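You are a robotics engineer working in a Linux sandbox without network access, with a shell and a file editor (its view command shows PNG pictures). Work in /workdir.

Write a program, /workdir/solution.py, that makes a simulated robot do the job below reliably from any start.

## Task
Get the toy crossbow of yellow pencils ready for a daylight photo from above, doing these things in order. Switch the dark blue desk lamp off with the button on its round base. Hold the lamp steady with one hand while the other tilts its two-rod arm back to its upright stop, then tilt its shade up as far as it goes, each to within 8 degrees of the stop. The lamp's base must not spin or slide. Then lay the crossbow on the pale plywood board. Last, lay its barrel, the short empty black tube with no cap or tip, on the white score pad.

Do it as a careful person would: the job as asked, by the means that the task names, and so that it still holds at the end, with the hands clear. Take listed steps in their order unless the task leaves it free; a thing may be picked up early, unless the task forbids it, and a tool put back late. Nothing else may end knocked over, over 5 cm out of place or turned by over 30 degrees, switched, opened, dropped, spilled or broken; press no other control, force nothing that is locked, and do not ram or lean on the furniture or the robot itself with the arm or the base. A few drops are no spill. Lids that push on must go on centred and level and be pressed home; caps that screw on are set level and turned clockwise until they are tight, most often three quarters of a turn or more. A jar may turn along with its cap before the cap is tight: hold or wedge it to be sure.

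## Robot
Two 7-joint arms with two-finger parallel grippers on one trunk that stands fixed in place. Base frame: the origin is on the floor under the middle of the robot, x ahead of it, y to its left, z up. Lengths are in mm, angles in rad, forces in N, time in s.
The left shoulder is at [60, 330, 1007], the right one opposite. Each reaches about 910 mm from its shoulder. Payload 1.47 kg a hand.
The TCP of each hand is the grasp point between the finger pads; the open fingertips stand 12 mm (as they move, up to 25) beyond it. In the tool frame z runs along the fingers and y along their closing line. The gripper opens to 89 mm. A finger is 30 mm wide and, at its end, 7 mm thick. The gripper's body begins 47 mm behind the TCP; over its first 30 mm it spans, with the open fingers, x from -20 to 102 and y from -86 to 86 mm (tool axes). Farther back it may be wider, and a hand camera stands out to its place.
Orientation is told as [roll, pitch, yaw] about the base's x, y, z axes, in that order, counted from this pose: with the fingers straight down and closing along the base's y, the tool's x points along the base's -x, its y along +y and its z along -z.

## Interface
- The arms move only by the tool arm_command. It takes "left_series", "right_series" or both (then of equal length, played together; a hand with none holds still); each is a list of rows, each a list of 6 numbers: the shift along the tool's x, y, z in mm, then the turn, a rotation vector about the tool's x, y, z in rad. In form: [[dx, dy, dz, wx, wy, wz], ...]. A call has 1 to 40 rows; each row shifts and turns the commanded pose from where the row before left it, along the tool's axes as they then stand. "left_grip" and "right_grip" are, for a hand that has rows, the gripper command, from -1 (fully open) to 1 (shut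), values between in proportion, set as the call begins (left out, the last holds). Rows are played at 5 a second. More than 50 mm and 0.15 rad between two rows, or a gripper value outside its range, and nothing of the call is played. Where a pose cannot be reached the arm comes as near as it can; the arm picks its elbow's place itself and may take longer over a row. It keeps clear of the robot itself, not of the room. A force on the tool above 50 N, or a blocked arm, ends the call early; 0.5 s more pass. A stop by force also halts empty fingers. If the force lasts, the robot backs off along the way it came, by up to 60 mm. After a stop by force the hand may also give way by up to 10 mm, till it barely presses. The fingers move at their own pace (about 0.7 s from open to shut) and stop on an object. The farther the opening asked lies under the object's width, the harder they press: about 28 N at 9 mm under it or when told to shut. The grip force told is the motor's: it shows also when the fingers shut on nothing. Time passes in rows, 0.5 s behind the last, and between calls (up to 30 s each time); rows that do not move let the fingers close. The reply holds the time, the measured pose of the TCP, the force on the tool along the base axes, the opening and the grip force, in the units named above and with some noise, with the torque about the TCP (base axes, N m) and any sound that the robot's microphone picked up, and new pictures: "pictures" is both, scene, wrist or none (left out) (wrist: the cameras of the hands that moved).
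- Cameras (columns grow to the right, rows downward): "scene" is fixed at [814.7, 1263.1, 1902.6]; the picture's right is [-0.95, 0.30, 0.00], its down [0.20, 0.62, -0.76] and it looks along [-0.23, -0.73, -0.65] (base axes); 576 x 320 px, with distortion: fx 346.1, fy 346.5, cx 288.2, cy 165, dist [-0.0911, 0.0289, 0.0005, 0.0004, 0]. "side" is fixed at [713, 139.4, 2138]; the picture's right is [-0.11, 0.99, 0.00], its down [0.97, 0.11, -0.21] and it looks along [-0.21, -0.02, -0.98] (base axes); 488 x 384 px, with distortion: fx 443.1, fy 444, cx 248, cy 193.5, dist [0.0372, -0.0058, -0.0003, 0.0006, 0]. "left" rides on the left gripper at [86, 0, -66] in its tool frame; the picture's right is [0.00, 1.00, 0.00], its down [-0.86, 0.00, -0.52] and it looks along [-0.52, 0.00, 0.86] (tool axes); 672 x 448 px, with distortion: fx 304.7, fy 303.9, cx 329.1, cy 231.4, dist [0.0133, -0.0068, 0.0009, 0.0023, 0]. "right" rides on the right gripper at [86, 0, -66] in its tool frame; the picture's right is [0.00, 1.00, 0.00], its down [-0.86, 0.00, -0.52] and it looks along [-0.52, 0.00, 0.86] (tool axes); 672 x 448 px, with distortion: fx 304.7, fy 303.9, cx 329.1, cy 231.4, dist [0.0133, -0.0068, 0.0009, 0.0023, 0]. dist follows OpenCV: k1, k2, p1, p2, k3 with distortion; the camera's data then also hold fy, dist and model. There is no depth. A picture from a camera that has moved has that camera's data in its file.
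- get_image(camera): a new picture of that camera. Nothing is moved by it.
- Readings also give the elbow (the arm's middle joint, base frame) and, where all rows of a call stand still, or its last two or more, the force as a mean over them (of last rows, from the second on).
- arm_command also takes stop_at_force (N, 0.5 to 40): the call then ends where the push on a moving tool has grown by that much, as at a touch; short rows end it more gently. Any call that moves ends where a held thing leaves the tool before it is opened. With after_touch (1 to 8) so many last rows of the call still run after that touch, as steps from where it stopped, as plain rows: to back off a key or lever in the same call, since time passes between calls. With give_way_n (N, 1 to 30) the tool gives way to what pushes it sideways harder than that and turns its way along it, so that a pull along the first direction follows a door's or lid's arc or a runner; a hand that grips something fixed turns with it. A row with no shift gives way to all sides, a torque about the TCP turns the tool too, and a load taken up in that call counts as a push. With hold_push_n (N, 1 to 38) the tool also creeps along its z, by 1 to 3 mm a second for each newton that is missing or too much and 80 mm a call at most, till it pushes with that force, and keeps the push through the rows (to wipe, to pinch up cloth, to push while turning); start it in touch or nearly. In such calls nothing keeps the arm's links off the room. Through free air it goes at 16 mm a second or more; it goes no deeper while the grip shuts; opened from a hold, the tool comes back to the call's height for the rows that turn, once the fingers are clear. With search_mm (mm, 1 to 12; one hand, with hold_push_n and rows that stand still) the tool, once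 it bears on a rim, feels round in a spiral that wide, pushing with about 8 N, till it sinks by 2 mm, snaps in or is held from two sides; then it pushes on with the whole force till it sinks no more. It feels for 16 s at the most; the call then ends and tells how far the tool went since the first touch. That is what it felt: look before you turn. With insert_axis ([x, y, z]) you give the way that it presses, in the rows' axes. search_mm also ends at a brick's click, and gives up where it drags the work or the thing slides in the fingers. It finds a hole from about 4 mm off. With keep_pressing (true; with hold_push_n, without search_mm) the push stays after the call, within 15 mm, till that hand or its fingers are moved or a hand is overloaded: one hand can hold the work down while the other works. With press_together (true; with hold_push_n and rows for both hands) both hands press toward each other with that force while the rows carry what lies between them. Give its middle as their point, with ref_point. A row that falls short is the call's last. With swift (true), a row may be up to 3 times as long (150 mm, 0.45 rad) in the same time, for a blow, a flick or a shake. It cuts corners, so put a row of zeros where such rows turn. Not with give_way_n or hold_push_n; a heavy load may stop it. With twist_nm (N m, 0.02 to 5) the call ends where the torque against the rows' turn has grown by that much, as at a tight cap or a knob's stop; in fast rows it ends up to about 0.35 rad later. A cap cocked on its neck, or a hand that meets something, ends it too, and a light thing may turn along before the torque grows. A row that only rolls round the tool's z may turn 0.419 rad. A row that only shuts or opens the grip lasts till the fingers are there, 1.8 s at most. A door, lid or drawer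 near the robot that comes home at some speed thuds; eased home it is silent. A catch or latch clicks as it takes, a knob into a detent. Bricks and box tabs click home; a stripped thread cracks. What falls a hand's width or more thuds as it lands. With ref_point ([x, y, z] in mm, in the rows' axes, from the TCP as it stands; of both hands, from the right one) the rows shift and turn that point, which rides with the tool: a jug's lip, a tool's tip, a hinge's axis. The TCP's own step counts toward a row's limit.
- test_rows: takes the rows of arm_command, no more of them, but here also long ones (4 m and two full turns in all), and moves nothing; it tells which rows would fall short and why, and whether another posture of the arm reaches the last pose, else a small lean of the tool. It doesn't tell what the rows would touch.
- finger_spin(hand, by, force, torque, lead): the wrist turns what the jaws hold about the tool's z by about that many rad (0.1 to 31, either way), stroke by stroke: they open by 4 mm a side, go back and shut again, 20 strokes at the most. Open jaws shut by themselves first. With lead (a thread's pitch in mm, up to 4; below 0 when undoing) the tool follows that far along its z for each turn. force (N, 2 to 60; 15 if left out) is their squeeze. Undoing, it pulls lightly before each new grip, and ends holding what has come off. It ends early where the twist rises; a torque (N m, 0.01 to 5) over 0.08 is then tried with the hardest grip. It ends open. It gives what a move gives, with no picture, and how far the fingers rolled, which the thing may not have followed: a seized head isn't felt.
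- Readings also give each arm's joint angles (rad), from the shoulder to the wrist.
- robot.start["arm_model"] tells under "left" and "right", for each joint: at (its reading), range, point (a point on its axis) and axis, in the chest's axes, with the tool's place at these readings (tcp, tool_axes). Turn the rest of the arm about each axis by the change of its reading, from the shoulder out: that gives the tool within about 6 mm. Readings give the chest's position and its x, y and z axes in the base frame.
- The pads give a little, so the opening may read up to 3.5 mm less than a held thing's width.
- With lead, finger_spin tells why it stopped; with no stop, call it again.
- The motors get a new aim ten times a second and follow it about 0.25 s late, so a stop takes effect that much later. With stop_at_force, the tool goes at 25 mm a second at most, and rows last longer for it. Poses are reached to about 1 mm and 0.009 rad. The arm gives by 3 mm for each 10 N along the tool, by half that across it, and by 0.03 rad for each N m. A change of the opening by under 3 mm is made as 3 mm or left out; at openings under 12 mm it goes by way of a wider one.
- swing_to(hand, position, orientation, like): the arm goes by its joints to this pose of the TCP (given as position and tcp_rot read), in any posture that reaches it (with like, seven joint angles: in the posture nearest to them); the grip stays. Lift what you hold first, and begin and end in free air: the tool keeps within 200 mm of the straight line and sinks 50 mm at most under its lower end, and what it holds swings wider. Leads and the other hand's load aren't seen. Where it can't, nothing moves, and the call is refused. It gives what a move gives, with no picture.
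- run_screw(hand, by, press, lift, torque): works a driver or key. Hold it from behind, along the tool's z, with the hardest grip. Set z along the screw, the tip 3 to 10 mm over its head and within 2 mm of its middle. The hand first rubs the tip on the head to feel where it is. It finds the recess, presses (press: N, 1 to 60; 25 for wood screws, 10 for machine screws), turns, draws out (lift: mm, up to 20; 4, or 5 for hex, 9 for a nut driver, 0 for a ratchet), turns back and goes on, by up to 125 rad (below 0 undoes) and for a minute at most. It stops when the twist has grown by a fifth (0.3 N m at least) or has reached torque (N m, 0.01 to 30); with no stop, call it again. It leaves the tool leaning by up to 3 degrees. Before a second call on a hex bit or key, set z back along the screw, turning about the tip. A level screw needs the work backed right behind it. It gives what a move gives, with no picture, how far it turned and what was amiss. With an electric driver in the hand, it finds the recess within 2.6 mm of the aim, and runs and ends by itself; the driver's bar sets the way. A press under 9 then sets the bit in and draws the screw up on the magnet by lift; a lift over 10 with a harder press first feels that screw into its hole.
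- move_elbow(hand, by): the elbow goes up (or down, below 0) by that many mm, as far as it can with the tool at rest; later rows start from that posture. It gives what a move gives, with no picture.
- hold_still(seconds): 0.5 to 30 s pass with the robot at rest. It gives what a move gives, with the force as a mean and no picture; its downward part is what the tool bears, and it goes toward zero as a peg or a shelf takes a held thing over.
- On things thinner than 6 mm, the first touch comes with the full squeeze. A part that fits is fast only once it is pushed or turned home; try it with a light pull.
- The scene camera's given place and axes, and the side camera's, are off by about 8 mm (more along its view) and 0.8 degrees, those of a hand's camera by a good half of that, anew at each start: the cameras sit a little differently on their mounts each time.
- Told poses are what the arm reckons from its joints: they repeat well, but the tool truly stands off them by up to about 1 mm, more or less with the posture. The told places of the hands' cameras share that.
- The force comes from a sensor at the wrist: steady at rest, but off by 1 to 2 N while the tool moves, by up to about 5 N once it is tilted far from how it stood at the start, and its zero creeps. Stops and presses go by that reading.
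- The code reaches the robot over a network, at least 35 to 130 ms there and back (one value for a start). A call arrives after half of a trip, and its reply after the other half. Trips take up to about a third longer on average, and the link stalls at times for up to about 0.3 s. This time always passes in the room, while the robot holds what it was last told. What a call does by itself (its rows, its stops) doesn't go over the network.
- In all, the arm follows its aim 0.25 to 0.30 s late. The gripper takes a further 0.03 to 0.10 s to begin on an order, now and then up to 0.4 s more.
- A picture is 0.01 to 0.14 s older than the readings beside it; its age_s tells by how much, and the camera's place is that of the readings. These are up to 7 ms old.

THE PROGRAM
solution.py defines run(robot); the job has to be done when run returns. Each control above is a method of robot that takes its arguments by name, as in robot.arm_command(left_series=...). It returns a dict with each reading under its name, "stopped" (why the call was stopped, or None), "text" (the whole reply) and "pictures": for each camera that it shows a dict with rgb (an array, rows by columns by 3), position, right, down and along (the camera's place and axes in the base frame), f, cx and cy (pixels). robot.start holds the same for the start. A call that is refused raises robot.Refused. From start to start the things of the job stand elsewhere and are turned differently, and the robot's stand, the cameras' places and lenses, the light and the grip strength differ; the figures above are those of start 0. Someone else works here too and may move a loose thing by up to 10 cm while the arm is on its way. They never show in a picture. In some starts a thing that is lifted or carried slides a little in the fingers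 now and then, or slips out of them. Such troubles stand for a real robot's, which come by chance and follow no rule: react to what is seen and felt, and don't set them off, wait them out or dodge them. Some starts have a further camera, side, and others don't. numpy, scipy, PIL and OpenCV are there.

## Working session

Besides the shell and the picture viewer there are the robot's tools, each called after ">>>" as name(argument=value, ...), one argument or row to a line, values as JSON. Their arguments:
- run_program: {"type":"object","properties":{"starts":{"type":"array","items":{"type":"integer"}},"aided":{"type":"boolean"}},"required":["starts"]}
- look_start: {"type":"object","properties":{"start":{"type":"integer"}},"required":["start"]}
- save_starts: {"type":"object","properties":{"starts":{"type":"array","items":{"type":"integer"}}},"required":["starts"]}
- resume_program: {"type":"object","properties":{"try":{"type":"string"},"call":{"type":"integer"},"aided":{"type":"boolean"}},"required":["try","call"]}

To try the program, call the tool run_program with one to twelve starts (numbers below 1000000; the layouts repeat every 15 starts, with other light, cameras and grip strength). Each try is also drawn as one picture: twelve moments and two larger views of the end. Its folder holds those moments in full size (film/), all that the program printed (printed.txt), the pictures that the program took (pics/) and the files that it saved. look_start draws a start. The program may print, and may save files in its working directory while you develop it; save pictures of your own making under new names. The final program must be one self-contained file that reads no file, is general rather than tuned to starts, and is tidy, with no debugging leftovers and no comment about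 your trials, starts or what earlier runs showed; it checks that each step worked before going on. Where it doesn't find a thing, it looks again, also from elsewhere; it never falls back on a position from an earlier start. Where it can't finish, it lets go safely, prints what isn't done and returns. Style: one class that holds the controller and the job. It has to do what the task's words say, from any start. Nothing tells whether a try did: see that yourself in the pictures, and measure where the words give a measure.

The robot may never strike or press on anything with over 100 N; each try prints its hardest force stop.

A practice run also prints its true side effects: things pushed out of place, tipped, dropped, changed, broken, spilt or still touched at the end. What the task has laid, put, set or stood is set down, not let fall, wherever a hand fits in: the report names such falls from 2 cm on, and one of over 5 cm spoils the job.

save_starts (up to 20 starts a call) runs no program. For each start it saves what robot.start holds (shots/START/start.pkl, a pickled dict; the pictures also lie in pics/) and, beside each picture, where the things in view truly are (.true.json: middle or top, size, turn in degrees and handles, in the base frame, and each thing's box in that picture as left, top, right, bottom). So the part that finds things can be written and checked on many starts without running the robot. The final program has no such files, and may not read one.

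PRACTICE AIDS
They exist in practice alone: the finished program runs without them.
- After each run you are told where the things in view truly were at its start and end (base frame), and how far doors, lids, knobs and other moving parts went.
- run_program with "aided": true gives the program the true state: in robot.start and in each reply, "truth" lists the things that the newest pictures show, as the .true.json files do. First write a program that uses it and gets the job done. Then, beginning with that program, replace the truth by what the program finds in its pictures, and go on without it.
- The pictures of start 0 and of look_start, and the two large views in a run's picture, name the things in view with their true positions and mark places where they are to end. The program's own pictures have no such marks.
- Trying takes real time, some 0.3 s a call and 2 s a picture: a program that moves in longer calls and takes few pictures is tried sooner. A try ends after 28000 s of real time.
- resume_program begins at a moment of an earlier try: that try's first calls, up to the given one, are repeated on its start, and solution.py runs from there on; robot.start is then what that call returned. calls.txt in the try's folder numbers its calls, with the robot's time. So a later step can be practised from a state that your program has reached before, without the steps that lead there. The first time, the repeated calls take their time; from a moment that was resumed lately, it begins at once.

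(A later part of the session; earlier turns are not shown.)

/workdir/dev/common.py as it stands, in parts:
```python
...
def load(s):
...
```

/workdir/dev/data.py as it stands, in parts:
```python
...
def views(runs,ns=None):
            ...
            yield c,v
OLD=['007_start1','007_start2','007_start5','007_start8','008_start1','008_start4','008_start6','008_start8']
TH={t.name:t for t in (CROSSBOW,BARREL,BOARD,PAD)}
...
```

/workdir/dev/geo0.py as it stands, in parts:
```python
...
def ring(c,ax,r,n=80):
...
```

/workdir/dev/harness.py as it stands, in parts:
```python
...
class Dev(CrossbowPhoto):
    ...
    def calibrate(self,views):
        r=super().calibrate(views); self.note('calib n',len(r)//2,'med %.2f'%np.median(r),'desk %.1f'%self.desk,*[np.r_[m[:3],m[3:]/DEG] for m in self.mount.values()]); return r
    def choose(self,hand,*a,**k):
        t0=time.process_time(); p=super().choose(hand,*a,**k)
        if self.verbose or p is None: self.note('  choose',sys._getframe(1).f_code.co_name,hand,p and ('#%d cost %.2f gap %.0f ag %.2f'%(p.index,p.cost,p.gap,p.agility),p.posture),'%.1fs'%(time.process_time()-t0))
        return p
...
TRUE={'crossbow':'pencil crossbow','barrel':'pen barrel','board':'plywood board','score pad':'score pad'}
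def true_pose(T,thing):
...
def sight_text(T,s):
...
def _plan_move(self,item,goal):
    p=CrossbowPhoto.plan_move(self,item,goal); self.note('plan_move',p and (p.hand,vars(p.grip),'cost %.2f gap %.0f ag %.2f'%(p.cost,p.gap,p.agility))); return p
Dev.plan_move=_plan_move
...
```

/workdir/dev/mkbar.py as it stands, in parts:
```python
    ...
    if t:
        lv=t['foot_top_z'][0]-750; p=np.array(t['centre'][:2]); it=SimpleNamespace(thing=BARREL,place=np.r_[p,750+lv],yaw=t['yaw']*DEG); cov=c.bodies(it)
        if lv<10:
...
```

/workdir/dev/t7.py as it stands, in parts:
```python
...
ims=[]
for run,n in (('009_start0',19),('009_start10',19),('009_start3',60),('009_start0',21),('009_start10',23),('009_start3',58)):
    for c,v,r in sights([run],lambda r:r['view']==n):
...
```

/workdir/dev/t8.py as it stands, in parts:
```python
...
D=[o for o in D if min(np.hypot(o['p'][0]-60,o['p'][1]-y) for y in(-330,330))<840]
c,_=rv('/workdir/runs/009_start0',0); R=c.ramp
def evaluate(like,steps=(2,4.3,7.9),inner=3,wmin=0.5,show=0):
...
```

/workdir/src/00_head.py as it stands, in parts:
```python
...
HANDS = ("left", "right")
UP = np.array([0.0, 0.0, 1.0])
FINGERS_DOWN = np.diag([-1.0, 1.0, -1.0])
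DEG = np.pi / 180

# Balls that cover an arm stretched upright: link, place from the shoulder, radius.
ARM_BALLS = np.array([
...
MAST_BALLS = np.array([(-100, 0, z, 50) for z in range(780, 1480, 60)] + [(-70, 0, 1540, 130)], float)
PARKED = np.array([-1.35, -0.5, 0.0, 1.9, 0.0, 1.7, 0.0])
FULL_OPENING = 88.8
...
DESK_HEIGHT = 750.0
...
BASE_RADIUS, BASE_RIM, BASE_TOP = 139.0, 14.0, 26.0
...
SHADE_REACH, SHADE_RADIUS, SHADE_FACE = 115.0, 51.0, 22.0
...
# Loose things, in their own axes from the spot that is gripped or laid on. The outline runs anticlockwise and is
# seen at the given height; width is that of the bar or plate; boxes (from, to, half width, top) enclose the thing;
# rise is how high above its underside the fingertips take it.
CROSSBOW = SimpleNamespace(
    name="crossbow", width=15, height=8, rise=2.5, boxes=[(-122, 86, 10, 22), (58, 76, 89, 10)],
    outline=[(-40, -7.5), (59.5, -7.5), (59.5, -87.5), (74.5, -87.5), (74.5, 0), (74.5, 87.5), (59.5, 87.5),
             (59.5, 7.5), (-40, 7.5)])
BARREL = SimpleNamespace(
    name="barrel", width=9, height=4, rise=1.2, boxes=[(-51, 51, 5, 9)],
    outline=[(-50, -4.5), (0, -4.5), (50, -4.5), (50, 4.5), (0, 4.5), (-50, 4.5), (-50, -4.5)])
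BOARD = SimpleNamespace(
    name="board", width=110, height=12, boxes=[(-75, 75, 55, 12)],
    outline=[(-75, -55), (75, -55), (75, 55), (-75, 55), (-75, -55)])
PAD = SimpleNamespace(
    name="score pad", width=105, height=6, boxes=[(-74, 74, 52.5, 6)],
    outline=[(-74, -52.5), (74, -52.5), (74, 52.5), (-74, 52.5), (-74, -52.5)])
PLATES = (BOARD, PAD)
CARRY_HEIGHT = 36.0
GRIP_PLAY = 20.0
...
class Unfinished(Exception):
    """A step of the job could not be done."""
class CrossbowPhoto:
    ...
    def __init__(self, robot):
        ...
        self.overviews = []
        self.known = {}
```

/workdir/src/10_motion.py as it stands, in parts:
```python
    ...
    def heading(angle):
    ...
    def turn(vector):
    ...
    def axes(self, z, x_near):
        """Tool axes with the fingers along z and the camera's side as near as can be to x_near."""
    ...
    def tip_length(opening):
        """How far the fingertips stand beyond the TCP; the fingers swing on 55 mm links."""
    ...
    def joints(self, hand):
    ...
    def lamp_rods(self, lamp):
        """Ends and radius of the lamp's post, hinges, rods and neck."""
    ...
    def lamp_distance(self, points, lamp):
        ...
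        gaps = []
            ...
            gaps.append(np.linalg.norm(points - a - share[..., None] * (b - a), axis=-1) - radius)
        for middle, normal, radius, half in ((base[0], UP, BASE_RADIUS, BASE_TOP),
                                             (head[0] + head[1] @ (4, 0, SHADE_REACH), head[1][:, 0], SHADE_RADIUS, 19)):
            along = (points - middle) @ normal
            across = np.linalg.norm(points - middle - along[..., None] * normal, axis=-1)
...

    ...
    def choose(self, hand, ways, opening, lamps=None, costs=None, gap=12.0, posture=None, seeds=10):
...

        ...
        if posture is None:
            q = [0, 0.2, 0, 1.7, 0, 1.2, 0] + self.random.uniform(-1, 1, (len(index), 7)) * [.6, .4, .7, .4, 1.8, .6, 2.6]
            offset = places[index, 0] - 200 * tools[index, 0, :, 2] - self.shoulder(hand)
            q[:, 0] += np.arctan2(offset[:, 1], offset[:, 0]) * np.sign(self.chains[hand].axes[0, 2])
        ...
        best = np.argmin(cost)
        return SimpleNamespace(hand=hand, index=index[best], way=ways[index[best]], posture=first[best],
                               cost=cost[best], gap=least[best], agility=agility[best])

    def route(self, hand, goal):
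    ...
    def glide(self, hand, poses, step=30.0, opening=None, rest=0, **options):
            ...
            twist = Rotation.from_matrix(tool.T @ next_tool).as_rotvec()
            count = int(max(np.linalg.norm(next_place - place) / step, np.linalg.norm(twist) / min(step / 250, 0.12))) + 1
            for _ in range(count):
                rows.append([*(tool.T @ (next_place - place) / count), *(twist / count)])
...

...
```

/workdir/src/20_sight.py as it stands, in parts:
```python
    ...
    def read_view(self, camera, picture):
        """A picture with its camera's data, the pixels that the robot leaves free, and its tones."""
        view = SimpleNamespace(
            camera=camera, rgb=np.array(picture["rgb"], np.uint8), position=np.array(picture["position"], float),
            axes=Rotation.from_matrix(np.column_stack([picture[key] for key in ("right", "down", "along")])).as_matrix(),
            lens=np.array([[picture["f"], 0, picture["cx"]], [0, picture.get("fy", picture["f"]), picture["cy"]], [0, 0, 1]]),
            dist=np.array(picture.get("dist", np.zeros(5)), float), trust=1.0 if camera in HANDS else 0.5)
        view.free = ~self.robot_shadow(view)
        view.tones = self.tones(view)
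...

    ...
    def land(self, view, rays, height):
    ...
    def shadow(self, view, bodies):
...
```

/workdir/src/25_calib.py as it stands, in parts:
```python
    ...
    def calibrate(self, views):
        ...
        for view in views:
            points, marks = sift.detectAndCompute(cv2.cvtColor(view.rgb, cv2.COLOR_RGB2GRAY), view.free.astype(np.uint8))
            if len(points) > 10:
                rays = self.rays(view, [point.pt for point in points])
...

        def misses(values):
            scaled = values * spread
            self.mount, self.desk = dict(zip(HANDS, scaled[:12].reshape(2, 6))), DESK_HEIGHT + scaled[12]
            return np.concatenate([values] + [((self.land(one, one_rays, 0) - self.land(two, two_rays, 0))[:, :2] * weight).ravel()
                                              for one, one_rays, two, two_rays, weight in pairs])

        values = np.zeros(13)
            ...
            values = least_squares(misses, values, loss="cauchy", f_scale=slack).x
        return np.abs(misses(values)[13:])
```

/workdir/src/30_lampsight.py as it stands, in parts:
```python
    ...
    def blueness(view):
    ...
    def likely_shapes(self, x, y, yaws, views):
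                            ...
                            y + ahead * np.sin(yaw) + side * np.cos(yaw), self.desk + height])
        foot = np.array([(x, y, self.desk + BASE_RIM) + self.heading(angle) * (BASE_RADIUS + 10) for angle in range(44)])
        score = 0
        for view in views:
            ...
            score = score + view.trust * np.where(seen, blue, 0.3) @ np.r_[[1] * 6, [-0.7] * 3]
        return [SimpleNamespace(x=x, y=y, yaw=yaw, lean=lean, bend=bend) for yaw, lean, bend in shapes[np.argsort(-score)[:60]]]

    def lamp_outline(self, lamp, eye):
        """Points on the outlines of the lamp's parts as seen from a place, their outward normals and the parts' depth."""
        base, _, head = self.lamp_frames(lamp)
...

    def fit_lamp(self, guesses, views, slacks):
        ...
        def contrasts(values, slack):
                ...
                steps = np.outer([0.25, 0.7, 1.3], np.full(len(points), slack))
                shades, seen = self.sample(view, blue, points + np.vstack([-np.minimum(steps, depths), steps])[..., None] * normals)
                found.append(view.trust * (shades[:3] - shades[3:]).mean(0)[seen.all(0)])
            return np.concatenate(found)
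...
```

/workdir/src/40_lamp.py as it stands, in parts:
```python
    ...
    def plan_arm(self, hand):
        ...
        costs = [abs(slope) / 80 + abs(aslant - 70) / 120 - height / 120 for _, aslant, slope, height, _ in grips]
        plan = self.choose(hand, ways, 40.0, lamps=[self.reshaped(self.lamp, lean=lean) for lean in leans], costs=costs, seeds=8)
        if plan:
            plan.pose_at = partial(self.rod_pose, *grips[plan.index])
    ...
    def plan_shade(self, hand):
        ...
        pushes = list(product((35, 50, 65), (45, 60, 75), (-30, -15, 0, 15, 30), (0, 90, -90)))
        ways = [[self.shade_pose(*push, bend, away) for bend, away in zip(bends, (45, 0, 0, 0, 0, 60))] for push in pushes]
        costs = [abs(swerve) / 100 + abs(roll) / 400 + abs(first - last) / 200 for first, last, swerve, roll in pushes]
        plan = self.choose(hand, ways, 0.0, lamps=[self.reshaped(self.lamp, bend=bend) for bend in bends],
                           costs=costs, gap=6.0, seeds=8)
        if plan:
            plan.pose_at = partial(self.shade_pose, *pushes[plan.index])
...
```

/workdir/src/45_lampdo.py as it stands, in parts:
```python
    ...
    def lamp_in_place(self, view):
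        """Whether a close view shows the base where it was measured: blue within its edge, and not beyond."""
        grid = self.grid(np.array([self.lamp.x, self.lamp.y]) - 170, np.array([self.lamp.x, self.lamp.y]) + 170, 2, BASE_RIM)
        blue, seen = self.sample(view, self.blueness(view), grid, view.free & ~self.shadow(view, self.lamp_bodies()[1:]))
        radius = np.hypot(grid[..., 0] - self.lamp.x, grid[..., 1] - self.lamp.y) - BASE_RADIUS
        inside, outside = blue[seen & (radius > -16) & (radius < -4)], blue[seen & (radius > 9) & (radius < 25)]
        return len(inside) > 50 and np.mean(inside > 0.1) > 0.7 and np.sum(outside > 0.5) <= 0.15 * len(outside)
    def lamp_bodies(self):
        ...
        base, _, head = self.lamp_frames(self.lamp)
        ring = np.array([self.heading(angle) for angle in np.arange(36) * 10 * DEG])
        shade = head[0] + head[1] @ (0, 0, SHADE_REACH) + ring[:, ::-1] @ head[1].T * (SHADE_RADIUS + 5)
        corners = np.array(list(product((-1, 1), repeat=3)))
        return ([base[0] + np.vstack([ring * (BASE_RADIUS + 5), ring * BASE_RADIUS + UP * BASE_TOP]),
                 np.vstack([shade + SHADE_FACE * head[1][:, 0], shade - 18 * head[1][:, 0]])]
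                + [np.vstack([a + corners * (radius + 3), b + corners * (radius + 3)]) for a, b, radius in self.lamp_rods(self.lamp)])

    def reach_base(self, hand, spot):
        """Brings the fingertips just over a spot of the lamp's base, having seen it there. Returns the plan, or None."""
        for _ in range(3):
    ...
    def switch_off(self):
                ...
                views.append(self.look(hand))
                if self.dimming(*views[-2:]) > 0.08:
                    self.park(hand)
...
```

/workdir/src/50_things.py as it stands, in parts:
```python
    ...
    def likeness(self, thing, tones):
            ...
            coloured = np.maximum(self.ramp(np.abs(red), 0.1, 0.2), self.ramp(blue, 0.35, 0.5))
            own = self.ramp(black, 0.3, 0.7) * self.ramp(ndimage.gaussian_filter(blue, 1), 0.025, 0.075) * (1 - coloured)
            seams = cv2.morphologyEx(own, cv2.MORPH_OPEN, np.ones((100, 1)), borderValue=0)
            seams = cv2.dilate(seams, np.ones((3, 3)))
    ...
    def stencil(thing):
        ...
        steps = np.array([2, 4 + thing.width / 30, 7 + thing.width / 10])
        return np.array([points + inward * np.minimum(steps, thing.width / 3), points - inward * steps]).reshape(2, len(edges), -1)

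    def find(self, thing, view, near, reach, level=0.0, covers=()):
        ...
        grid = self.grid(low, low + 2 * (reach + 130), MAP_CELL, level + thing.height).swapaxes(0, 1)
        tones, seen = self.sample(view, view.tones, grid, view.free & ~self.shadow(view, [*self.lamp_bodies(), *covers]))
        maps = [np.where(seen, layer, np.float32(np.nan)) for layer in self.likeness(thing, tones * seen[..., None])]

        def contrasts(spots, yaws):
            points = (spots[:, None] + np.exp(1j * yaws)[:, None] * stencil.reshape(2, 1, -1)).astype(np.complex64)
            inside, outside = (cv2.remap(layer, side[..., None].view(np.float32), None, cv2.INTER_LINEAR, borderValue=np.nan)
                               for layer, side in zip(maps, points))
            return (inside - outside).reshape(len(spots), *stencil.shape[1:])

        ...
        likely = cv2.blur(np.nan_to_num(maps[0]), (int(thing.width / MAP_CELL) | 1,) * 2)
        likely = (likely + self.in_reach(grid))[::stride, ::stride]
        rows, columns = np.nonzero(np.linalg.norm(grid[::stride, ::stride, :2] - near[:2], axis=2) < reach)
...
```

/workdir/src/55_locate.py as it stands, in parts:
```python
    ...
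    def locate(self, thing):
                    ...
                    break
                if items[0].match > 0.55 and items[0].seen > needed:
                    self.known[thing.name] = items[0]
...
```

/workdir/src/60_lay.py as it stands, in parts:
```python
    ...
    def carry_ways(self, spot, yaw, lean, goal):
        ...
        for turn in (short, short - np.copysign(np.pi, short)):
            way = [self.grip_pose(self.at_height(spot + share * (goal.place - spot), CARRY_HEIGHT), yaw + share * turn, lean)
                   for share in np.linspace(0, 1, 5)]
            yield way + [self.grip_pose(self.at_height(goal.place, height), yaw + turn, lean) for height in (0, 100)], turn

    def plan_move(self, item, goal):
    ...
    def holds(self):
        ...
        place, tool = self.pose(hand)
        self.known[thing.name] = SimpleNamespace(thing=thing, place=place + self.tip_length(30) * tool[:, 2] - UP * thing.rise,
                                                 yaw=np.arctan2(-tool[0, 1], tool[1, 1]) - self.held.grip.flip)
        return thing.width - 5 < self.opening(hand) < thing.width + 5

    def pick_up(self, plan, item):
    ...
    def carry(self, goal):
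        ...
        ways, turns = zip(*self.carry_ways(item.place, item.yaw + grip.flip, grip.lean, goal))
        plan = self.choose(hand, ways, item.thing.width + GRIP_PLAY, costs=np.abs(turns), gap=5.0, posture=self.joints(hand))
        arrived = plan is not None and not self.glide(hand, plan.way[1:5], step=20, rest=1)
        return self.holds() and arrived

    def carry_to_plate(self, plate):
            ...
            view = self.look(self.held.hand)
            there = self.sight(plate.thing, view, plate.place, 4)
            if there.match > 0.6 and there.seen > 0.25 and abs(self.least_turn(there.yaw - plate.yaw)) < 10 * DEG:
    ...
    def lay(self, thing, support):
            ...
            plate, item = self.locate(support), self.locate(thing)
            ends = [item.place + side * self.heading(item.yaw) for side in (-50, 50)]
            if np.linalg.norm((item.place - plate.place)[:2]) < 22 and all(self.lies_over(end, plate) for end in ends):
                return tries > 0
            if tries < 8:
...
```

```bash
cd /workdir && sed -i 's/likely = (likely + self.in_reach(grid))/likely = (likely + 2 * self.in_reach(grid))/' src/50_things.py && sed -i 's/plate.place, 4)/plate.place, 5)/' src/60_lay.py && cd dev && cat > t11.py <<'E'
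from data import *
import sys
runs=['009_start0','009_start3','009_start6','009_start10','008_start4','007_start2','007_start5']
things=[TH[a] for a in sys.argv[1:]]
for thing in things:
  print(thing.name); good=[];bad=[]
  for c,v in views(runs):
    if v.position[2]-750>470 or v.axes[2,2]>-0.6 or v.position[2]-750<200: continue
    t0=time.process_time(); t=true_pose(v.truth,thing); T=v.truth.get(TRUE[thing.name])
    lv=0 if thing in PLATES or T is None else T['foot_top_z'][0]-750
    if lv>20: continue
    s=c.find(thing,v,v.position,550,lv)
    ok=t is not None and np.linalg.norm(s.place[:2]-t[0])<12
    vis=t is not None and c.sample(v,v.tones,np.r_[t[0],c.desk][None,None])[1][0,0]
    line=f'{v.run} {v.number} {v.phase} h={v.position[2]-750:.0f} {sight_text(v.truth,s)} vis={vis} {time.process_time()-t0:.1f}s'
    if ok: good.append((s.match,line))
    else: bad.append((-s.match*(s.seen>0.45),vis,line))
  print(' good',len(good)); [print('   ',l) for _,l in sorted(good)[:6]+sorted(good)[-1:]]
  print(' bad'); [print('   ',l) for m,_,l in sorted(bad)[:7]]
  print(' missed'); [print('   ',l) for m,vis,l in sorted(bad) if vis]
E
(python3 t11.py barrel crossbow > /tmp/a.txt &  python3 t11.py board "score pad" > /tmp/b.txt; wait); cat /tmp/a.txt /tmp/b.txt | cut -c1-170
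```

```text
barrel
 good 52
    009_start3 64 lay h=271 barrel (399.5,471.5,757) yaw 61.9 match 0.56 seen 0.91 | err 3.5 4.5 yaw -0.1 vis=True 0.3s
    009_start10 29 lay h=430 barrel (281.0,-242.1,750) yaw 83.9 match 0.63 seen 1.00 | err 2.0 -1.1 yaw -1.1 vis=True 0.3s
    007_start2 19 tilt h=235 barrel (542.6,48.0,749) yaw 92.2 match 0.65 seen 1.00 | err -1.4 -3.0 yaw 0.2 vis=True 0.3s
    009_start3 10 switch_off h=421 barrel (485.1,112.5,751) yaw 30.2 match 0.66 seen 1.00 | err -0.9 -0.5 yaw 0.2 vis=True 0.3s
    009_start3 8 start h=420 barrel (485.1,112.7,751) yaw 30.6 match 0.66 seen 1.00 | err -0.9 -0.3 yaw 0.6 vis=True 0.3s
    009_start3 12 switch_off h=420 barrel (483.8,112.2,751) yaw 30.4 match 0.69 seen 1.00 | err -2.2 -0.8 yaw 0.4 vis=True 0.3s
    007_start2 10 off h=419 barrel (542.9,51.5,749) yaw 92.2 match 0.95 seen 1.00 | err -1.1 0.5 yaw 0.2 vis=True 0.4s
 bad
    009_start6 30 lay h=271 barrel (264.4,577.4,750) yaw 89.8 match 0.91 seen 0.48 | err -160.6 881.4 yaw 59.8 vis=False 0.3s
    009_start6 31 lay h=270 barrel (263.9,577.1,750) yaw 90.4 match 0.90 seen 0.61 | err -161.1 881.1 yaw 60.4 vis=False 0.3s
    009_start6 35 lay h=430 barrel (801.8,194.2,750) yaw 94.1 match 0.88 seen 0.75 | err 376.8 498.2 yaw 64.1 vis=False 0.3s
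    007_start2 22 tilt h=230 barrel (574.5,444.4,749) yaw 90.4 match 0.85 seen 0.61 | err 30.5 393.4 yaw -1.6 vis=False 0.3s
    009_start6 5 start h=420 barrel (803.2,193.2,750) yaw 92.2 match 0.84 seen 0.69 | err 378.2 497.2 yaw 62.2 vis=False 0.3s
    008_start4 11 off h=238 barrel (577.7,423.8,749) yaw 90.6 match 0.84 seen 0.49 | err 163.7 466.8 yaw -29.4 vis=False 0.3s
    007_start5 19 tilt h=232 barrel (855.8,247.1,750) yaw 87.6 match 0.83 seen 0.55 | err 338.8 393.1 yaw 0.6 vis=False 0.3s
 missed
    009_start6 9 start h=250 barrel (522.1,-85.2,750) yaw 90.0 match 0.34 seen 0.94 | err 97.1 218.8 yaw 60.0 vis=True 0.3s
crossbow
 good 48
    008_start4 11 off h=238 crossbow (681.2,615.8,749) yaw 90.0 match 0.00 seen 0.06 | err 3.2 0.8 yaw 0.0 vis=True 0.6s
    009_start0 32 lay h=270 crossbow (295.2,365.4,751) yaw 241.8 match 0.49 seen 0.96 | err -1.6 5.4 yaw -1.2 vis=True 0.5s
    009_start0 27 lay h=270 crossbow (295.1,365.3,751) yaw 242.0 match 0.50 seen 0.96 | err -1.7 5.3 yaw -1.0 vis=True 0.5s
    009_start6 16 lay h=270 crossbow (624.0,462.2,750) yaw 87.7 match 0.51 seen 0.40 | err -4.0 -2.8 yaw -2.3 vis=True 0.5s
    009_start0 23 lay h=270 crossbow (297.0,362.1,751) yaw 241.4 match 0.51 seen 0.80 | err 0.2 2.2 yaw -1.6 vis=False 0.5s
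    009_start0 31 lay h=269 crossbow (295.2,364.5,751) yaw 241.8 match 0.51 seen 0.98 | err -1.7 4.5 yaw -1.2 vis=True 0.5s
    009_start3 11 switch_off h=238 crossbow (629.3,663.5,751) yaw 87.1 match 0.99 seen 0.18 | err 1.3 -1.5 yaw -2.9 vis=True 0.6s
 bad
    009_start6 23 lay h=270 crossbow (563.8,532.9,750) yaw -1.3 match 0.27 seen 0.52 | err -60.2 68.9 yaw -91.3 vis=False 0.5s
    009_start10 25 lay h=430 crossbow (464.1,512.4,762) yaw 144.5 match 0.27 seen 0.45 | err 80.6 -5.8 yaw 86.5 vis=True 0.6s
    009_start0 28 lay h=270 crossbow (237.1,240.3,751) yaw 63.7 match 0.23 seen 0.56 | err -59.8 -119.6 yaw -179.3 vis=False 0.6s
    009_start6 34 lay h=431 crossbow (828.0,105.0,762) yaw 0.5 match 0.16 seen 0.66 | err 488.7 -338.0 yaw -88.5 vis=False 0.5s
    007_start2 10 off h=419 crossbow (435.3,-426.6,749) yaw 0.0 match 0.00 seen 0.00 | err -242.7 -991.6 yaw -90.0 vis=False 0.7s
    007_start2 12 off h=420 crossbow (384.2,-423.7,749) yaw 0.0 match 0.00 seen 0.00 | err -293.8 -988.7 yaw -90.0 vis=False 0.6s
    007_start2 13 tilt h=235 crossbow (724.2,372.5,749) yaw 0.0 match 0.00 seen 0.00 | err 46.2 -192.5 yaw -90.0 vis=False 0.6s
 missed
    009_start10 25 lay h=430 crossbow (464.1,512.4,762) yaw 144.5 match 0.27 seen 0.45 | err 80.6 -5.8 yaw 86.5 vis=True 0.6s
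    009_start3 6 start h=250 crossbow (678.2,721.7,751) yaw 192.5 match 0.68 seen 0.27 | err 50.2 56.7 yaw 102.5 vis=True 0.5s
board
 good 60
    007_start2 13 tilt h=235 board (369.5,406.2,749) yaw 148.9 match 0.00 seen 0.42 | err -0.5 1.2 yaw -1.1 vis=False 0.3s
    007_start2 16 tilt h=234 board (369.3,405.4,749) yaw 149.6 match 0.00 seen 0.42 | err -0.7 0.4 yaw -0.4 vis=False 0.3s
    009_start0 13 tilt_lamp h=228 board (306.8,378.6,750) yaw 56.7 match 0.00 seen 0.33 | err 4.8 0.6 yaw -4.3 vis=False 0.3s
    009_start3 13 tilt_lamp h=230 board (407.8,691.0,751) yaw 105.0 match 0.00 seen 0.08 | err 6.8 -4.0 yaw 3.0 vis=False 0.2s
    009_start6 34 lay h=431 board (334.1,437.2,750) yaw 89.4 match 0.00 seen 0.32 | err -7.9 -1.8 yaw 1.4 vis=False 0.3s
    009_start10 35 lay h=270 board (383.9,516.1,750) yaw 56.5 match 0.59 seen 1.00 | err 0.9 0.1 yaw 0.5 vis=True 0.3s
    009_start3 51 lay h=271 board (403.9,696.3,751) yaw 101.7 match 1.00 seen 1.00 | err 2.9 1.3 yaw -0.3 vis=True 0.3s
 bad
    009_start0 32 lay h=270 board (295.6,365.4,750) yaw 59.8 match 0.65 seen 0.57 | err -6.4 -12.6 yaw -1.2 vis=True 0.3s
    009_start0 31 lay h=269 board (295.6,366.0,750) yaw 60.6 match 0.65 seen 0.57 | err -6.4 -12.0 yaw -0.4 vis=True 0.3s
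    009_start0 27 lay h=270 board (294.8,365.3,750) yaw 61.1 match 0.60 seen 0.57 | err -7.2 -12.7 yaw 0.1 vis=True 0.3s
    009_start3 61 lay h=271 board (174.6,539.0,751) yaw 88.2 match 0.52 seen 0.50 | err -226.4 -156.0 yaw -13.8 vis=False 0.2s
    009_start10 22 lay h=270 board (195.5,442.8,750) yaw 1.5 match 0.28 seen 0.50 | err -187.5 -73.2 yaw -54.5 vis=False 0.3s
    008_start4 8 start h=420 board (516.3,266.5,749) yaw 90.0 match 0.27 seen 0.64 | err 163.3 -334.5 yaw -44.0 vis=False 0.3s
    009_start3 11 switch_off h=238 board (847.2,354.9,751) yaw 1.8 match 0.23 seen 0.54 | err 446.2 -340.1 yaw 79.8 vis=False 0.2s
 missed
    009_start0 32 lay h=270 board (295.6,365.4,750) yaw 59.8 match 0.65 seen 0.57 | err -6.4 -12.6 yaw -1.2 vis=True 0.3s
    009_start0 31 lay h=269 board (295.6,366.0,750) yaw 60.6 match 0.65 seen 0.57 | err -6.4 -12.0 yaw -0.4 vis=True 0.3s
    009_start0 27 lay h=270 board (294.8,365.3,750) yaw 61.1 match 0.60 seen 0.57 | err -7.2 -12.7 yaw 0.1 vis=True 0.3s
    007_start5 6 start h=250 board (381.4,628.0,750) yaw 113.0 match 0.00 seen 0.29 | err 9.4 26.0 yaw -89.0 vis=True 0.2s
score pad
 good 79
    009_start0 29 lay h=269 score pad (338.5,144.1,750) yaw 13.7 match 0.00 seen 0.28 | err 0.5 0.1 yaw 0.7 vis=False 0.2s
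    009_start10 13 tilt_lamp h=229 score pad (350.0,180.9,750) yaw 60.4 match 0.00 seen 0.29 | err 1.0 0.9 yaw 0.4 vis=False 0.3s
    009_start3 17 lay h=272 score pad (396.1,465.8,751) yaw 62.4 match 0.00 seen 0.24 | err 2.1 0.8 yaw -0.6 vis=False 0.3s
    009_start3 24 lay h=272 score pad (396.6,465.3,751) yaw 62.4 match 0.00 seen 0.24 | err 2.6 0.3 yaw -0.6 vis=False 0.2s
    009_start3 30 lay h=271 score pad (397.4,468.0,751) yaw 62.6 match 0.00 seen 0.21 | err 3.4 3.0 yaw -0.4 vis=False 0.2s
    009_start3 44 lay h=271 score pad (397.3,468.4,751) yaw 62.0 match 0.00 seen 0.19 | err 3.3 3.4 yaw -1.0 vis=False 0.3s
    009_start10 36 lay h=270 score pad (349.6,180.7,750) yaw 59.6 match 1.00 seen 0.31 | err 0.6 0.7 yaw -0.4 vis=False 0.3s
 bad
    007_start5 9 start h=248 score pad (283.0,-124.5,750) yaw 89.1 match 0.41 seen 0.50 | err -145.0 -371.5 yaw 36.1 vis=False 0.2s
    009_start10 9 start h=250 score pad (294.9,-121.6,750) yaw 93.3 match 0.38 seen 0.58 | err -54.1 -301.6 yaw 33.3 vis=False 0.2s
    009_start10 21 lay h=270 score pad (195.9,551.3,750) yaw -1.1 match 0.26 seen 0.49 | err -153.1 371.3 yaw -61.1 vis=False 0.3s
    009_start10 20 lay h=270 score pad (196.8,549.1,750) yaw -1.5 match 0.25 seen 0.49 | err -152.2 369.1 yaw -61.5 vis=False 0.3s
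    009_start10 17 lay h=270 score pad (631.9,380.3,750) yaw 86.5 match 0.25 seen 0.60 | err 282.9 200.3 yaw 26.5 vis=False 0.3s
    007_start2 6 start h=250 score pad (195.5,516.7,749) yaw -0.9 match 0.23 seen 0.62 | err -129.5 532.7 yaw -64.9 vis=False 0.2s
    007_start2 5 start h=420 score pad (215.4,538.3,749) yaw 88.3 match 0.23 seen 1.00 | err -109.6 554.3 yaw 24.3 vis=False 0.3s
 missed
```

```bash
cd /workdir && grep -h "dimming" runs/00[6-9]*/log.txt; grep -c click runs/00[6-9]*/log.txt; awk 'length>120{print FILENAME":"FNR": "length}' src/*.py; python3 - <<'E'
import pickle,glob
for r in ['009_start0','009_start3','009_start6','009_start10']:
    f=sorted(glob.glob(f'/workdir/runs/{r}/v[0-9]*.pkl'))[-1]; T=pickle.load(open(f,'rb'))['truth']
    print(r,{k:(T[k]['centre'],T[k]['foot_top_z'],T[k]['yaw']) for k in ('pencil crossbow','plywood board')})
E
ls runs/009_start0
```

```text
[69] dimming -> 0.6407859623432159
[71] dimming -> 0.6276231994852424
[74] dimming -> 0.6268266934202984
[72] dimming -> 0.6376079423353076
runs/009_start0/log.txt:1
runs/009_start10/log.txt:1
runs/009_start3/log.txt:1
runs/009_start6/log.txt:1
src/10_motion.py:136: 121
src/10_motion.py:172: 122
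src/10_motion.py:275: 122
src/20_sight.py:8: 121
src/20_sight.py:9: 126
src/25_calib.py:8: 121
src/25_calib.py:27: 131
src/30_lampsight.py:31: 121
src/30_lampsight.py:38: 128
src/30_lampsight.py:41: 122
src/30_lampsight.py:75: 132
src/40_lamp.py:40: 129
src/40_lamp.py:57: 123
src/45_lampdo.py:6: 125
src/45_lampdo.py:7: 121
src/45_lampdo.py:20: 134
src/45_lampdo.py:23: 121
src/50_things.py:24: 121
src/50_things.py:43: 131
src/50_things.py:53: 121
src/50_things.py:58: 125
src/60_lay.py:22: 125
src/60_lay.py:24: 123
src/60_lay.py:55: 127
src/60_lay.py:85: 125
009_start0 {'pencil crossbow': ([305.0, 376.0, 768.0], [751.0, 785.0], 63.0), 'plywood board': ([302.0, 378.0, 756.0], [750.0, 762.0], -119.0)}
009_start3 {'pencil crossbow': ([405.0, 681.0, 772.0], [762.0, 782.0], -77.0), 'plywood board': ([401.0, 695.0, 756.0], [750.0, 762.0], 102.0)}
009_start6 {'pencil crossbow': ([339.0, 425.0, 772.0], [762.0, 782.0], -91.0), 'plywood board': ([342.0, 439.0, 756.0], [750.0, 762.0], -92.0)}
009_start10 {'pencil crossbow': ([374.0, 503.0, 772.0], [762.0, 782.0], -122.0), 'plywood board': ([383.0, 516.0, 756.0], [750.0, 762.0], -124.0)}
calls.txt
film
film.png
log.txt
pics
printed.txt
sights.pkl
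solution.py
v000.pkl
v001.pkl
v002.pkl
v003.pkl
v004.pkl
v005.pkl
v006.pkl
v007.pkl
v008.pkl
v009.pkl
v010.pkl
v011.pkl
v012.pkl
v013.pkl
v014.pkl
v015.pkl
v016.pkl
v017.pkl
v018.pkl
v019.pkl
v020.pkl
v021.pkl
v022.pkl
v023.pkl
v024.pkl
v025.pkl
v026.pkl
v027.pkl
v028.pkl
v029.pkl
v030.pkl
v031.pkl
v032.pkl
```

```bash
cd /workdir && python3 - <<'E'
def sub(p,*pairs):
    s=open('src/'+p).read()
    for a,b in pairs:
        assert s.count(a)==1,(p,a,s.count(a))
        s=s.replace(a,b)
    open('src/'+p,'w').write(s)
sub('00_head.py',
("""# seen at the given height; width is that of the bar or plate; boxes (from, to, half width, top) enclose the thing;
# rise is how high above its underside the fingertips take it.""",
"""# seen at the given height; width is that of the bar or plate; boxes (from, to, half width, top) enclose the thing;
# rise is how high above its underside the fingertips take it; feet are the spots that must come to lie on a plate."""),
("""boxes=[(-122, 86, 10, 22), (58, 76, 89, 10)],
""","""boxes=[(-122, 86, 10, 22), (58, 76, 89, 10)],
    feet=[(-50, 0), (64, -20), (64, 20)],
"""),
("""boxes=[(-51, 51, 5, 9)],
""","""boxes=[(-51, 51, 5, 9)], feet=[(-54, 0), (54, 0)],
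"""),
("        self.known = {}\n\n","        self.known = {}\n"))
s=open('src/10_motion.py').read(); open('src/10_motion.py','w').write('\n'+s)
sub('10_motion.py',
("""        for middle, normal, radius, half in ((base[0], UP, BASE_RADIUS, BASE_TOP),
                                             (head[0] + head[1] @ (4, 0, SHADE_REACH), head[1][:, 0], SHADE_RADIUS, 19)):
""","""        discs = [(base[0], UP, BASE_RADIUS, BASE_TOP),
                 (head[0] + head[1] @ (4, 0, SHADE_REACH), head[1][:, 0], SHADE_RADIUS, 19)]
        for middle, normal, radius, half in discs:
"""),
("""            q = [0, 0.2, 0, 1.7, 0, 1.2, 0] + self.random.uniform(-1, 1, (len(index), 7)) * [.6, .4, .7, .4, 1.8, .6, 2.6]
""","""            q = BENT + self.random.uniform(-1, 1, (len(index), 7)) * [0.6, 0.4, 0.7, 0.4, 1.8, 0.6, 2.6]
"""),
("""        return SimpleNamespace(hand=hand, index=index[best], way=ways[index[best]], posture=first[best],
                               cost=cost[best], gap=least[best], agility=agility[best])
""","""        return SimpleNamespace(hand=hand, index=index[best], way=ways[index[best]], posture=first[best],
                               cost=cost[best])
"""),
("""            count = int(max(np.linalg.norm(next_place - place) / step, np.linalg.norm(twist) / min(step / 250, 0.12))) + 1
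""","""            length = max(np.linalg.norm(next_place - place), np.linalg.norm(twist) * max(250, step / 0.12))
            count = int(length / step) + 1
"""),
("rest=3)\n\n\n","rest=3)\n\n"))
sub('00_head.py',("PARKED = np","BENT = np.array([0.0, 0.2, 0.0, 1.7, 0.0, 1.2, 0.0])\nPARKED = np"))
sub('20_sight.py',
("""        view = SimpleNamespace(
            camera=camera, rgb=np.array(picture["rgb"], np.uint8), position=np.array(picture["position"], float),
            axes=Rotation.from_matrix(np.column_stack([picture[key] for key in ("right", "down", "along")])).as_matrix(),
            lens=np.array([[picture["f"], 0, picture["cx"]], [0, picture.get("fy", picture["f"]), picture["cy"]], [0, 0, 1]]),
            dist=np.array(picture.get("dist", np.zeros(5)), float), trust=1.0 if camera in HANDS else 0.5)
""","""        axes = np.column_stack([picture[key] for key in ("right", "down", "along")])
        lens = [[picture["f"], 0, picture["cx"]], [0, picture.get("fy", picture["f"]), picture["cy"]], [0, 0, 1]]
        view = SimpleNamespace(
            camera=camera, rgb=np.array(picture["rgb"], np.uint8), position=np.array(picture["position"], float),
            axes=Rotation.from_matrix(axes).as_matrix(), lens=np.array(lens, float),
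            dist=np.array(picture.get("dist", np.zeros(5)), float), trust=1.0 if camera in HANDS else 0.5)
"""))
sub('25_calib.py',
("""            points, marks = sift.detectAndCompute(cv2.cvtColor(view.rgb, cv2.COLOR_RGB2GRAY), view.free.astype(np.uint8))
""","""            grey = cv2.cvtColor(view.rgb, cv2.COLOR_RGB2GRAY)
            points, marks = sift.detectAndCompute(grey, view.free.astype(np.uint8))
"""),
("""        def misses(values):
            scaled = values * spread
            self.mount, self.desk = dict(zip(HANDS, scaled[:12].reshape(2, 6))), DESK_HEIGHT + scaled[12]
            return np.concatenate([values] + [((self.land(one, one_rays, 0) - self.land(two, two_rays, 0))[:, :2] * weight).ravel()
                                              for one, one_rays, two, two_rays, weight in pairs])
""","""        def adopt(values):
            scaled = values * spread
            self.mount, self.desk = dict(zip(HANDS, scaled[:12].reshape(2, 6))), DESK_HEIGHT + scaled[12]

        def misses(values):
            adopt(values)
            apart = [(self.land(one, one_rays, 0) - self.land(two, two_rays, 0))[:, :2] * weight
                     for one, one_rays, two, two_rays, weight in pairs]
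            return np.concatenate([values, *map(np.ravel, apart)])
"""),
("        return np.abs(misses(values)[13:])\n","        adopt(values)\n"))
sub('30_lampsight.py',
("""        foot = np.array([(x, y, self.desk + BASE_RIM) + self.heading(angle) * (BASE_RADIUS + 10) for angle in range(44)])
""","""        foot = (x, y, self.desk + BASE_RIM) + CIRCLE * (BASE_RADIUS + 10)
"""),
("""        return [SimpleNamespace(x=x, y=y, yaw=yaw, lean=lean, bend=bend) for yaw, lean, bend in shapes[np.argsort(-score)[:60]]]
""","""        return [SimpleNamespace(x=x, y=y, yaw=yaw, lean=lean, bend=bend)
                for yaw, lean, bend in shapes[np.argsort(-score)[:60]]]
"""),
('''"""Points on the outlines of the lamp's parts as seen from a place, their outward normals and the parts' depth."""''',
 '''"""Points on the outlines of the lamp's parts as seen from a place, their normals and the parts' depth."""'''),
("""                shades, seen = self.sample(view, blue, points + np.vstack([-np.minimum(steps, depths), steps])[..., None] * normals)
""","""                steps = np.vstack([-np.minimum(steps, depths), steps])
                shades, seen = self.sample(view, blue, points + steps[..., None] * normals)
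"""))
sub('00_head.py',("DEG = np.pi / 180\n","DEG = np.pi / 180\nCIRCLE = np.array([(np.cos(angle), np.sin(angle), 0.0) for angle in np.arange(0, 360, 10) * DEG])\n"))
sub('40_lamp.py',
("""        plan = self.choose(hand, ways, 40.0, lamps=[self.reshaped(self.lamp, lean=lean) for lean in leans], costs=costs, seeds=8)
""","""        lamps = [self.reshaped(self.lamp, lean=lean) for lean in leans]
        plan = self.choose(hand, ways, 40.0, lamps=lamps, costs=costs, seeds=8)
"""),
("""        ways = [[self.shade_pose(*push, bend, away) for bend, away in zip(bends, (45, 0, 0, 0, 0, 60))] for push in pushes]
""","""        ways = [list(map(partial(self.shade_pose, *push), bends, (45, 0, 0, 0, 0, 60))) for push in pushes]
"""),
("""        plan = self.choose(hand, ways, 0.0, lamps=[self.reshaped(self.lamp, bend=bend) for bend in bends],
                           costs=costs, gap=6.0, seeds=8)
""","""        lamps = [self.reshaped(self.lamp, bend=bend) for bend in bends]
        plan = self.choose(hand, ways, 0.0, lamps=lamps, costs=costs, gap=6.0, seeds=8)
"""))
sub('45_lampdo.py',
("""        grid = self.grid(np.array([self.lamp.x, self.lamp.y]) - 170, np.array([self.lamp.x, self.lamp.y]) + 170, 2, BASE_RIM)
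        blue, seen = self.sample(view, self.blueness(view), grid, view.free & ~self.shadow(view, self.lamp_bodies()[1:]))
        radius = np.hypot(grid[..., 0] - self.lamp.x, grid[..., 1] - self.lamp.y) - BASE_RADIUS
""","""        middle = np.array([self.lamp.x, self.lamp.y])
        grid = self.grid(middle - 170, middle + 170, 2, BASE_RIM)
        free = view.free & ~self.shadow(view, self.lamp_bodies()[1:])
        blue, seen = self.sample(view, self.blueness(view), grid, free)
        radius = np.linalg.norm(grid[..., :2] - middle, axis=2) - BASE_RADIUS
"""),
("""        ring = np.array([self.heading(angle) for angle in np.arange(36) * 10 * DEG])
        shade = head[0] + head[1] @ (0, 0, SHADE_REACH) + ring[:, ::-1] @ head[1].T * (SHADE_RADIUS + 5)
        corners = np.array(list(product((-1, 1), repeat=3)))
        return ([base[0] + np.vstack([ring * (BASE_RADIUS + 5), ring * BASE_RADIUS + UP * BASE_TOP]),
                 np.vstack([shade + SHADE_FACE * head[1][:, 0], shade - 18 * head[1][:, 0]])]
                + [np.vstack([a + corners * (radius + 3), b + corners * (radius + 3)]) for a, b, radius in self.lamp_rods(self.lamp)])
""","""        shade = head[0] + head[1] @ (0, 0, SHADE_REACH) + CIRCLE[:, ::-1] @ head[1].T * (SHADE_RADIUS + 5)
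        corners = np.array(list(product((-1, 1), repeat=3)))
        rods = [np.vstack([end + corners * (radius + 3) for end in ends])
                for *ends, radius in self.lamp_rods(self.lamp)]
        return [base[0] + np.vstack([CIRCLE * (BASE_RADIUS + 5), CIRCLE * BASE_RADIUS + UP * BASE_TOP]),
                np.vstack([shade + SHADE_FACE * head[1][:, 0], shade - 18 * head[1][:, 0]]), *rods]
"""),
('''"""Brings the fingertips just over a spot of the lamp's base, having seen it there. Returns the plan, or None."""''',
 '''"""Brings the fingertips just over a spot of the base, having seen it there. Returns the plan, or None."""'''),
("self.dimming(*views[-2:]) > 0.08","self.dimming(*views[-2:]) > 0.15"))
sub('50_things.py',
("""        return np.array([points + inward * np.minimum(steps, thing.width / 3), points - inward * steps]).reshape(2, len(edges), -1)
""","""        inside, outside = points + inward * np.minimum(steps, thing.width / 3), points - inward * steps
        return np.array([inside, outside]).reshape(2, len(edges), -1)
"""),
("""        tones, seen = self.sample(view, view.tones, grid, view.free & ~self.shadow(view, [*self.lamp_bodies(), *covers]))
""","""        free = view.free & ~self.shadow(view, [*self.lamp_bodies(), *covers])
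        tones, seen = self.sample(view, view.tones, grid, free)
"""),
("""            inside, outside = (cv2.remap(layer, side[..., None].view(np.float32), None, cv2.INTER_LINEAR, borderValue=np.nan)
                               for layer, side in zip(maps, points))
""","""            inside, outside = (cv2.remap(layer, side, None, cv2.INTER_LINEAR, borderValue=np.nan)
                               for layer, side in zip(maps, points[..., None].view(np.float32)))
"""),
("""            own = self.ramp(black, 0.3, 0.7) * self.ramp(ndimage.gaussian_filter(blue, 1), 0.025, 0.075) * (1 - coloured)
""","""            glossy = self.ramp(ndimage.gaussian_filter(blue, 1), 0.025, 0.075)
            own = self.ramp(black, 0.3, 0.7) * glossy * (1 - coloured)
""".replace("glossy","cold")))
sub('55_locate.py',("items[0].match > 0.55","items[0].match > 0.52"))
sub('60_lay.py',
("""            way = [self.grip_pose(self.at_height(spot + share * (goal.place - spot), CARRY_HEIGHT), yaw + share * turn, lean)
                   for share in np.linspace(0, 1, 5)]
            yield way + [self.grip_pose(self.at_height(goal.place, height), yaw + turn, lean) for height in (0, 100)], turn
""","""            stations = [(share, CARRY_HEIGHT) for share in np.linspace(0, 1, 5)] + [(1, 0), (1, 100)]
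            yield [self.grip_pose(self.at_height(spot + share * (goal.place - spot), height), yaw + share * turn, lean)
                   for share, height in stations], turn
"""),
("""        self.known[thing.name] = SimpleNamespace(thing=thing, place=place + self.tip_length(30) * tool[:, 2] - UP * thing.rise,
                                                 yaw=np.arctan2(-tool[0, 1], tool[1, 1]) - self.held.grip.flip)
""","""        self.known[thing.name] = SimpleNamespace(
            thing=thing, place=place + self.tip_length(30) * tool[:, 2] - UP * thing.rise,
            yaw=np.arctan2(-tool[0, 1], tool[1, 1]) - self.held.grip.flip)
"""),
("""        plan = self.choose(hand, ways, item.thing.width + GRIP_PLAY, costs=np.abs(turns), gap=5.0, posture=self.joints(hand))
""","""        plan = self.choose(hand, ways, item.thing.width + GRIP_PLAY, costs=np.abs(turns), gap=5.0,
                           posture=self.joints(hand))
"""),
("""            ends = [item.place + side * self.heading(item.yaw) for side in (-50, 50)]
            if np.linalg.norm((item.place - plate.place)[:2]) < 22 and all(self.lies_over(end, plate) for end in ends):
""","""            feet = item.place + np.array(thing.feet) @ self.turn(UP * item.yaw)[:, :2].T
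            centred = np.linalg.norm((item.place - plate.place)[:2]) < 22
            if centred and all(self.lies_over(foot, plate) for foot in feet):
"""))
E
sed -i "s/r=super().calibrate(views); self.note('calib n',len(r)\/\/2,'med %.2f'%np.median(r),/r=super().calibrate(views); self.note('calib',/; s/'#%d cost %.2f gap %.0f ag %.2f'%(p.index,p.cost,p.gap,p.agility)/'#%d cost %.2f'%(p.index,p.cost)/; s/'cost %.2f gap %.0f ag %.2f'%(p.cost,p.gap,p.agility)/'cost %.2f'%p.cost/" dev/harness.py
cat > src/70_job.py <<'E'

    # ------------------------------------------------------------------ the job

    def check_layout(self):
        """Looks at both things again, until a round finds them both in place."""
        for _ in range(4):
            if not (self.lay(CROSSBOW, BOARD) | self.lay(BARREL, PAD)):
                return
        raise Unfinished("the crossbow and the barrel do not both stay in place")

    def let_go(self):
        """Sets down what is held, leaves the lamp and takes both hands out of the picture."""
        for move in (self.put_down, self.release_lamp, *(partial(self.park, hand) for hand in HANDS)):
            try:
                move()
            except self.robot.Refused as refusal:
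                print(f"A hand could not get clear: {refusal}")

    def work(self):
        steps = [("find the lamp", self.survey),
                 ("switch the lamp off", self.switch_off),
                 ("tilt the lamp's arm and shade", self.tilt_lamp),
                 ("lay the crossbow on the board", partial(self.lay, CROSSBOW, BOARD)),
                 ("lay the barrel on the score pad", partial(self.lay, BARREL, PAD)),
                 ("check that both still lie in place", self.check_layout)]
        try:
            while steps:
                steps[0][1]()
                steps.pop(0)
            print("Done: the lamp is off and tilted back, and the crossbow and its barrel are laid out.")
        except (Unfinished, self.robot.Refused) as trouble:
            print(f"Stopped: {trouble}. Not done: {'; '.join(name for name, _ in steps)}.")
        finally:
            self.let_go()
E
awk 'length>120{print FILENAME":"FNR": "length}' src/*.py; ./build.sh ex7; python3 -m pyflakes solution.py 2>&1 | head; cd dev; python3 t11.py barrel | head -12 | cut -c1-150
```

```text
python3.13: No module named pyflakes
barrel
 good 52
    009_start3 64 lay h=271 barrel (399.5,471.5,757) yaw 61.9 match 0.56 seen 0.91 | err 3.5 4.5 yaw -0.1 vis=True 0.4s
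    009_start10 29 lay h=430 barrel (281.0,-242.1,750) yaw 83.9 match 0.63 seen 1.00 | err 2.0 -1.1 yaw -1.1 vis=True 0.4s
    007_start2 19 tilt h=235 barrel (542.6,48.0,749) yaw 92.2 match 0.65 seen 1.00 | err -1.4 -3.0 yaw 0.2 vis=True 0.5s
    009_start3 10 switch_off h=421 barrel (485.1,112.5,751) yaw 30.2 match 0.66 seen 1.00 | err -0.9 -0.5 yaw 0.2 vis=True 0.4s
    009_start3 8 start h=420 barrel (485.1,112.7,751) yaw 30.6 match 0.66 seen 1.00 | err -0.9 -0.3 yaw 0.6 vis=True 0.4s
    009_start3 12 switch_off h=420 barrel (483.8,112.2,751) yaw 30.4 match 0.69 seen 1.00 | err -2.2 -0.8 yaw 0.4 vis=True 0.4s
    007_start2 10 off h=419 barrel (542.9,51.5,749) yaw 92.2 match 0.95 seen 1.00 | err -1.1 0.5 yaw 0.2 vis=True 0.4s
 bad
    009_start6 30 lay h=271 barrel (264.4,577.4,750) yaw 89.8 match 0.91 seen 0.48 | err -160.6 881.4 yaw 59.8 vis=False 0.4s
    009_start6 31 lay h=270 barrel (263.9,577.1,750) yaw 90.4 match 0.90 seen 0.61 | err -161.1 881.1 yaw 60.4 vis=False 0.4s
```

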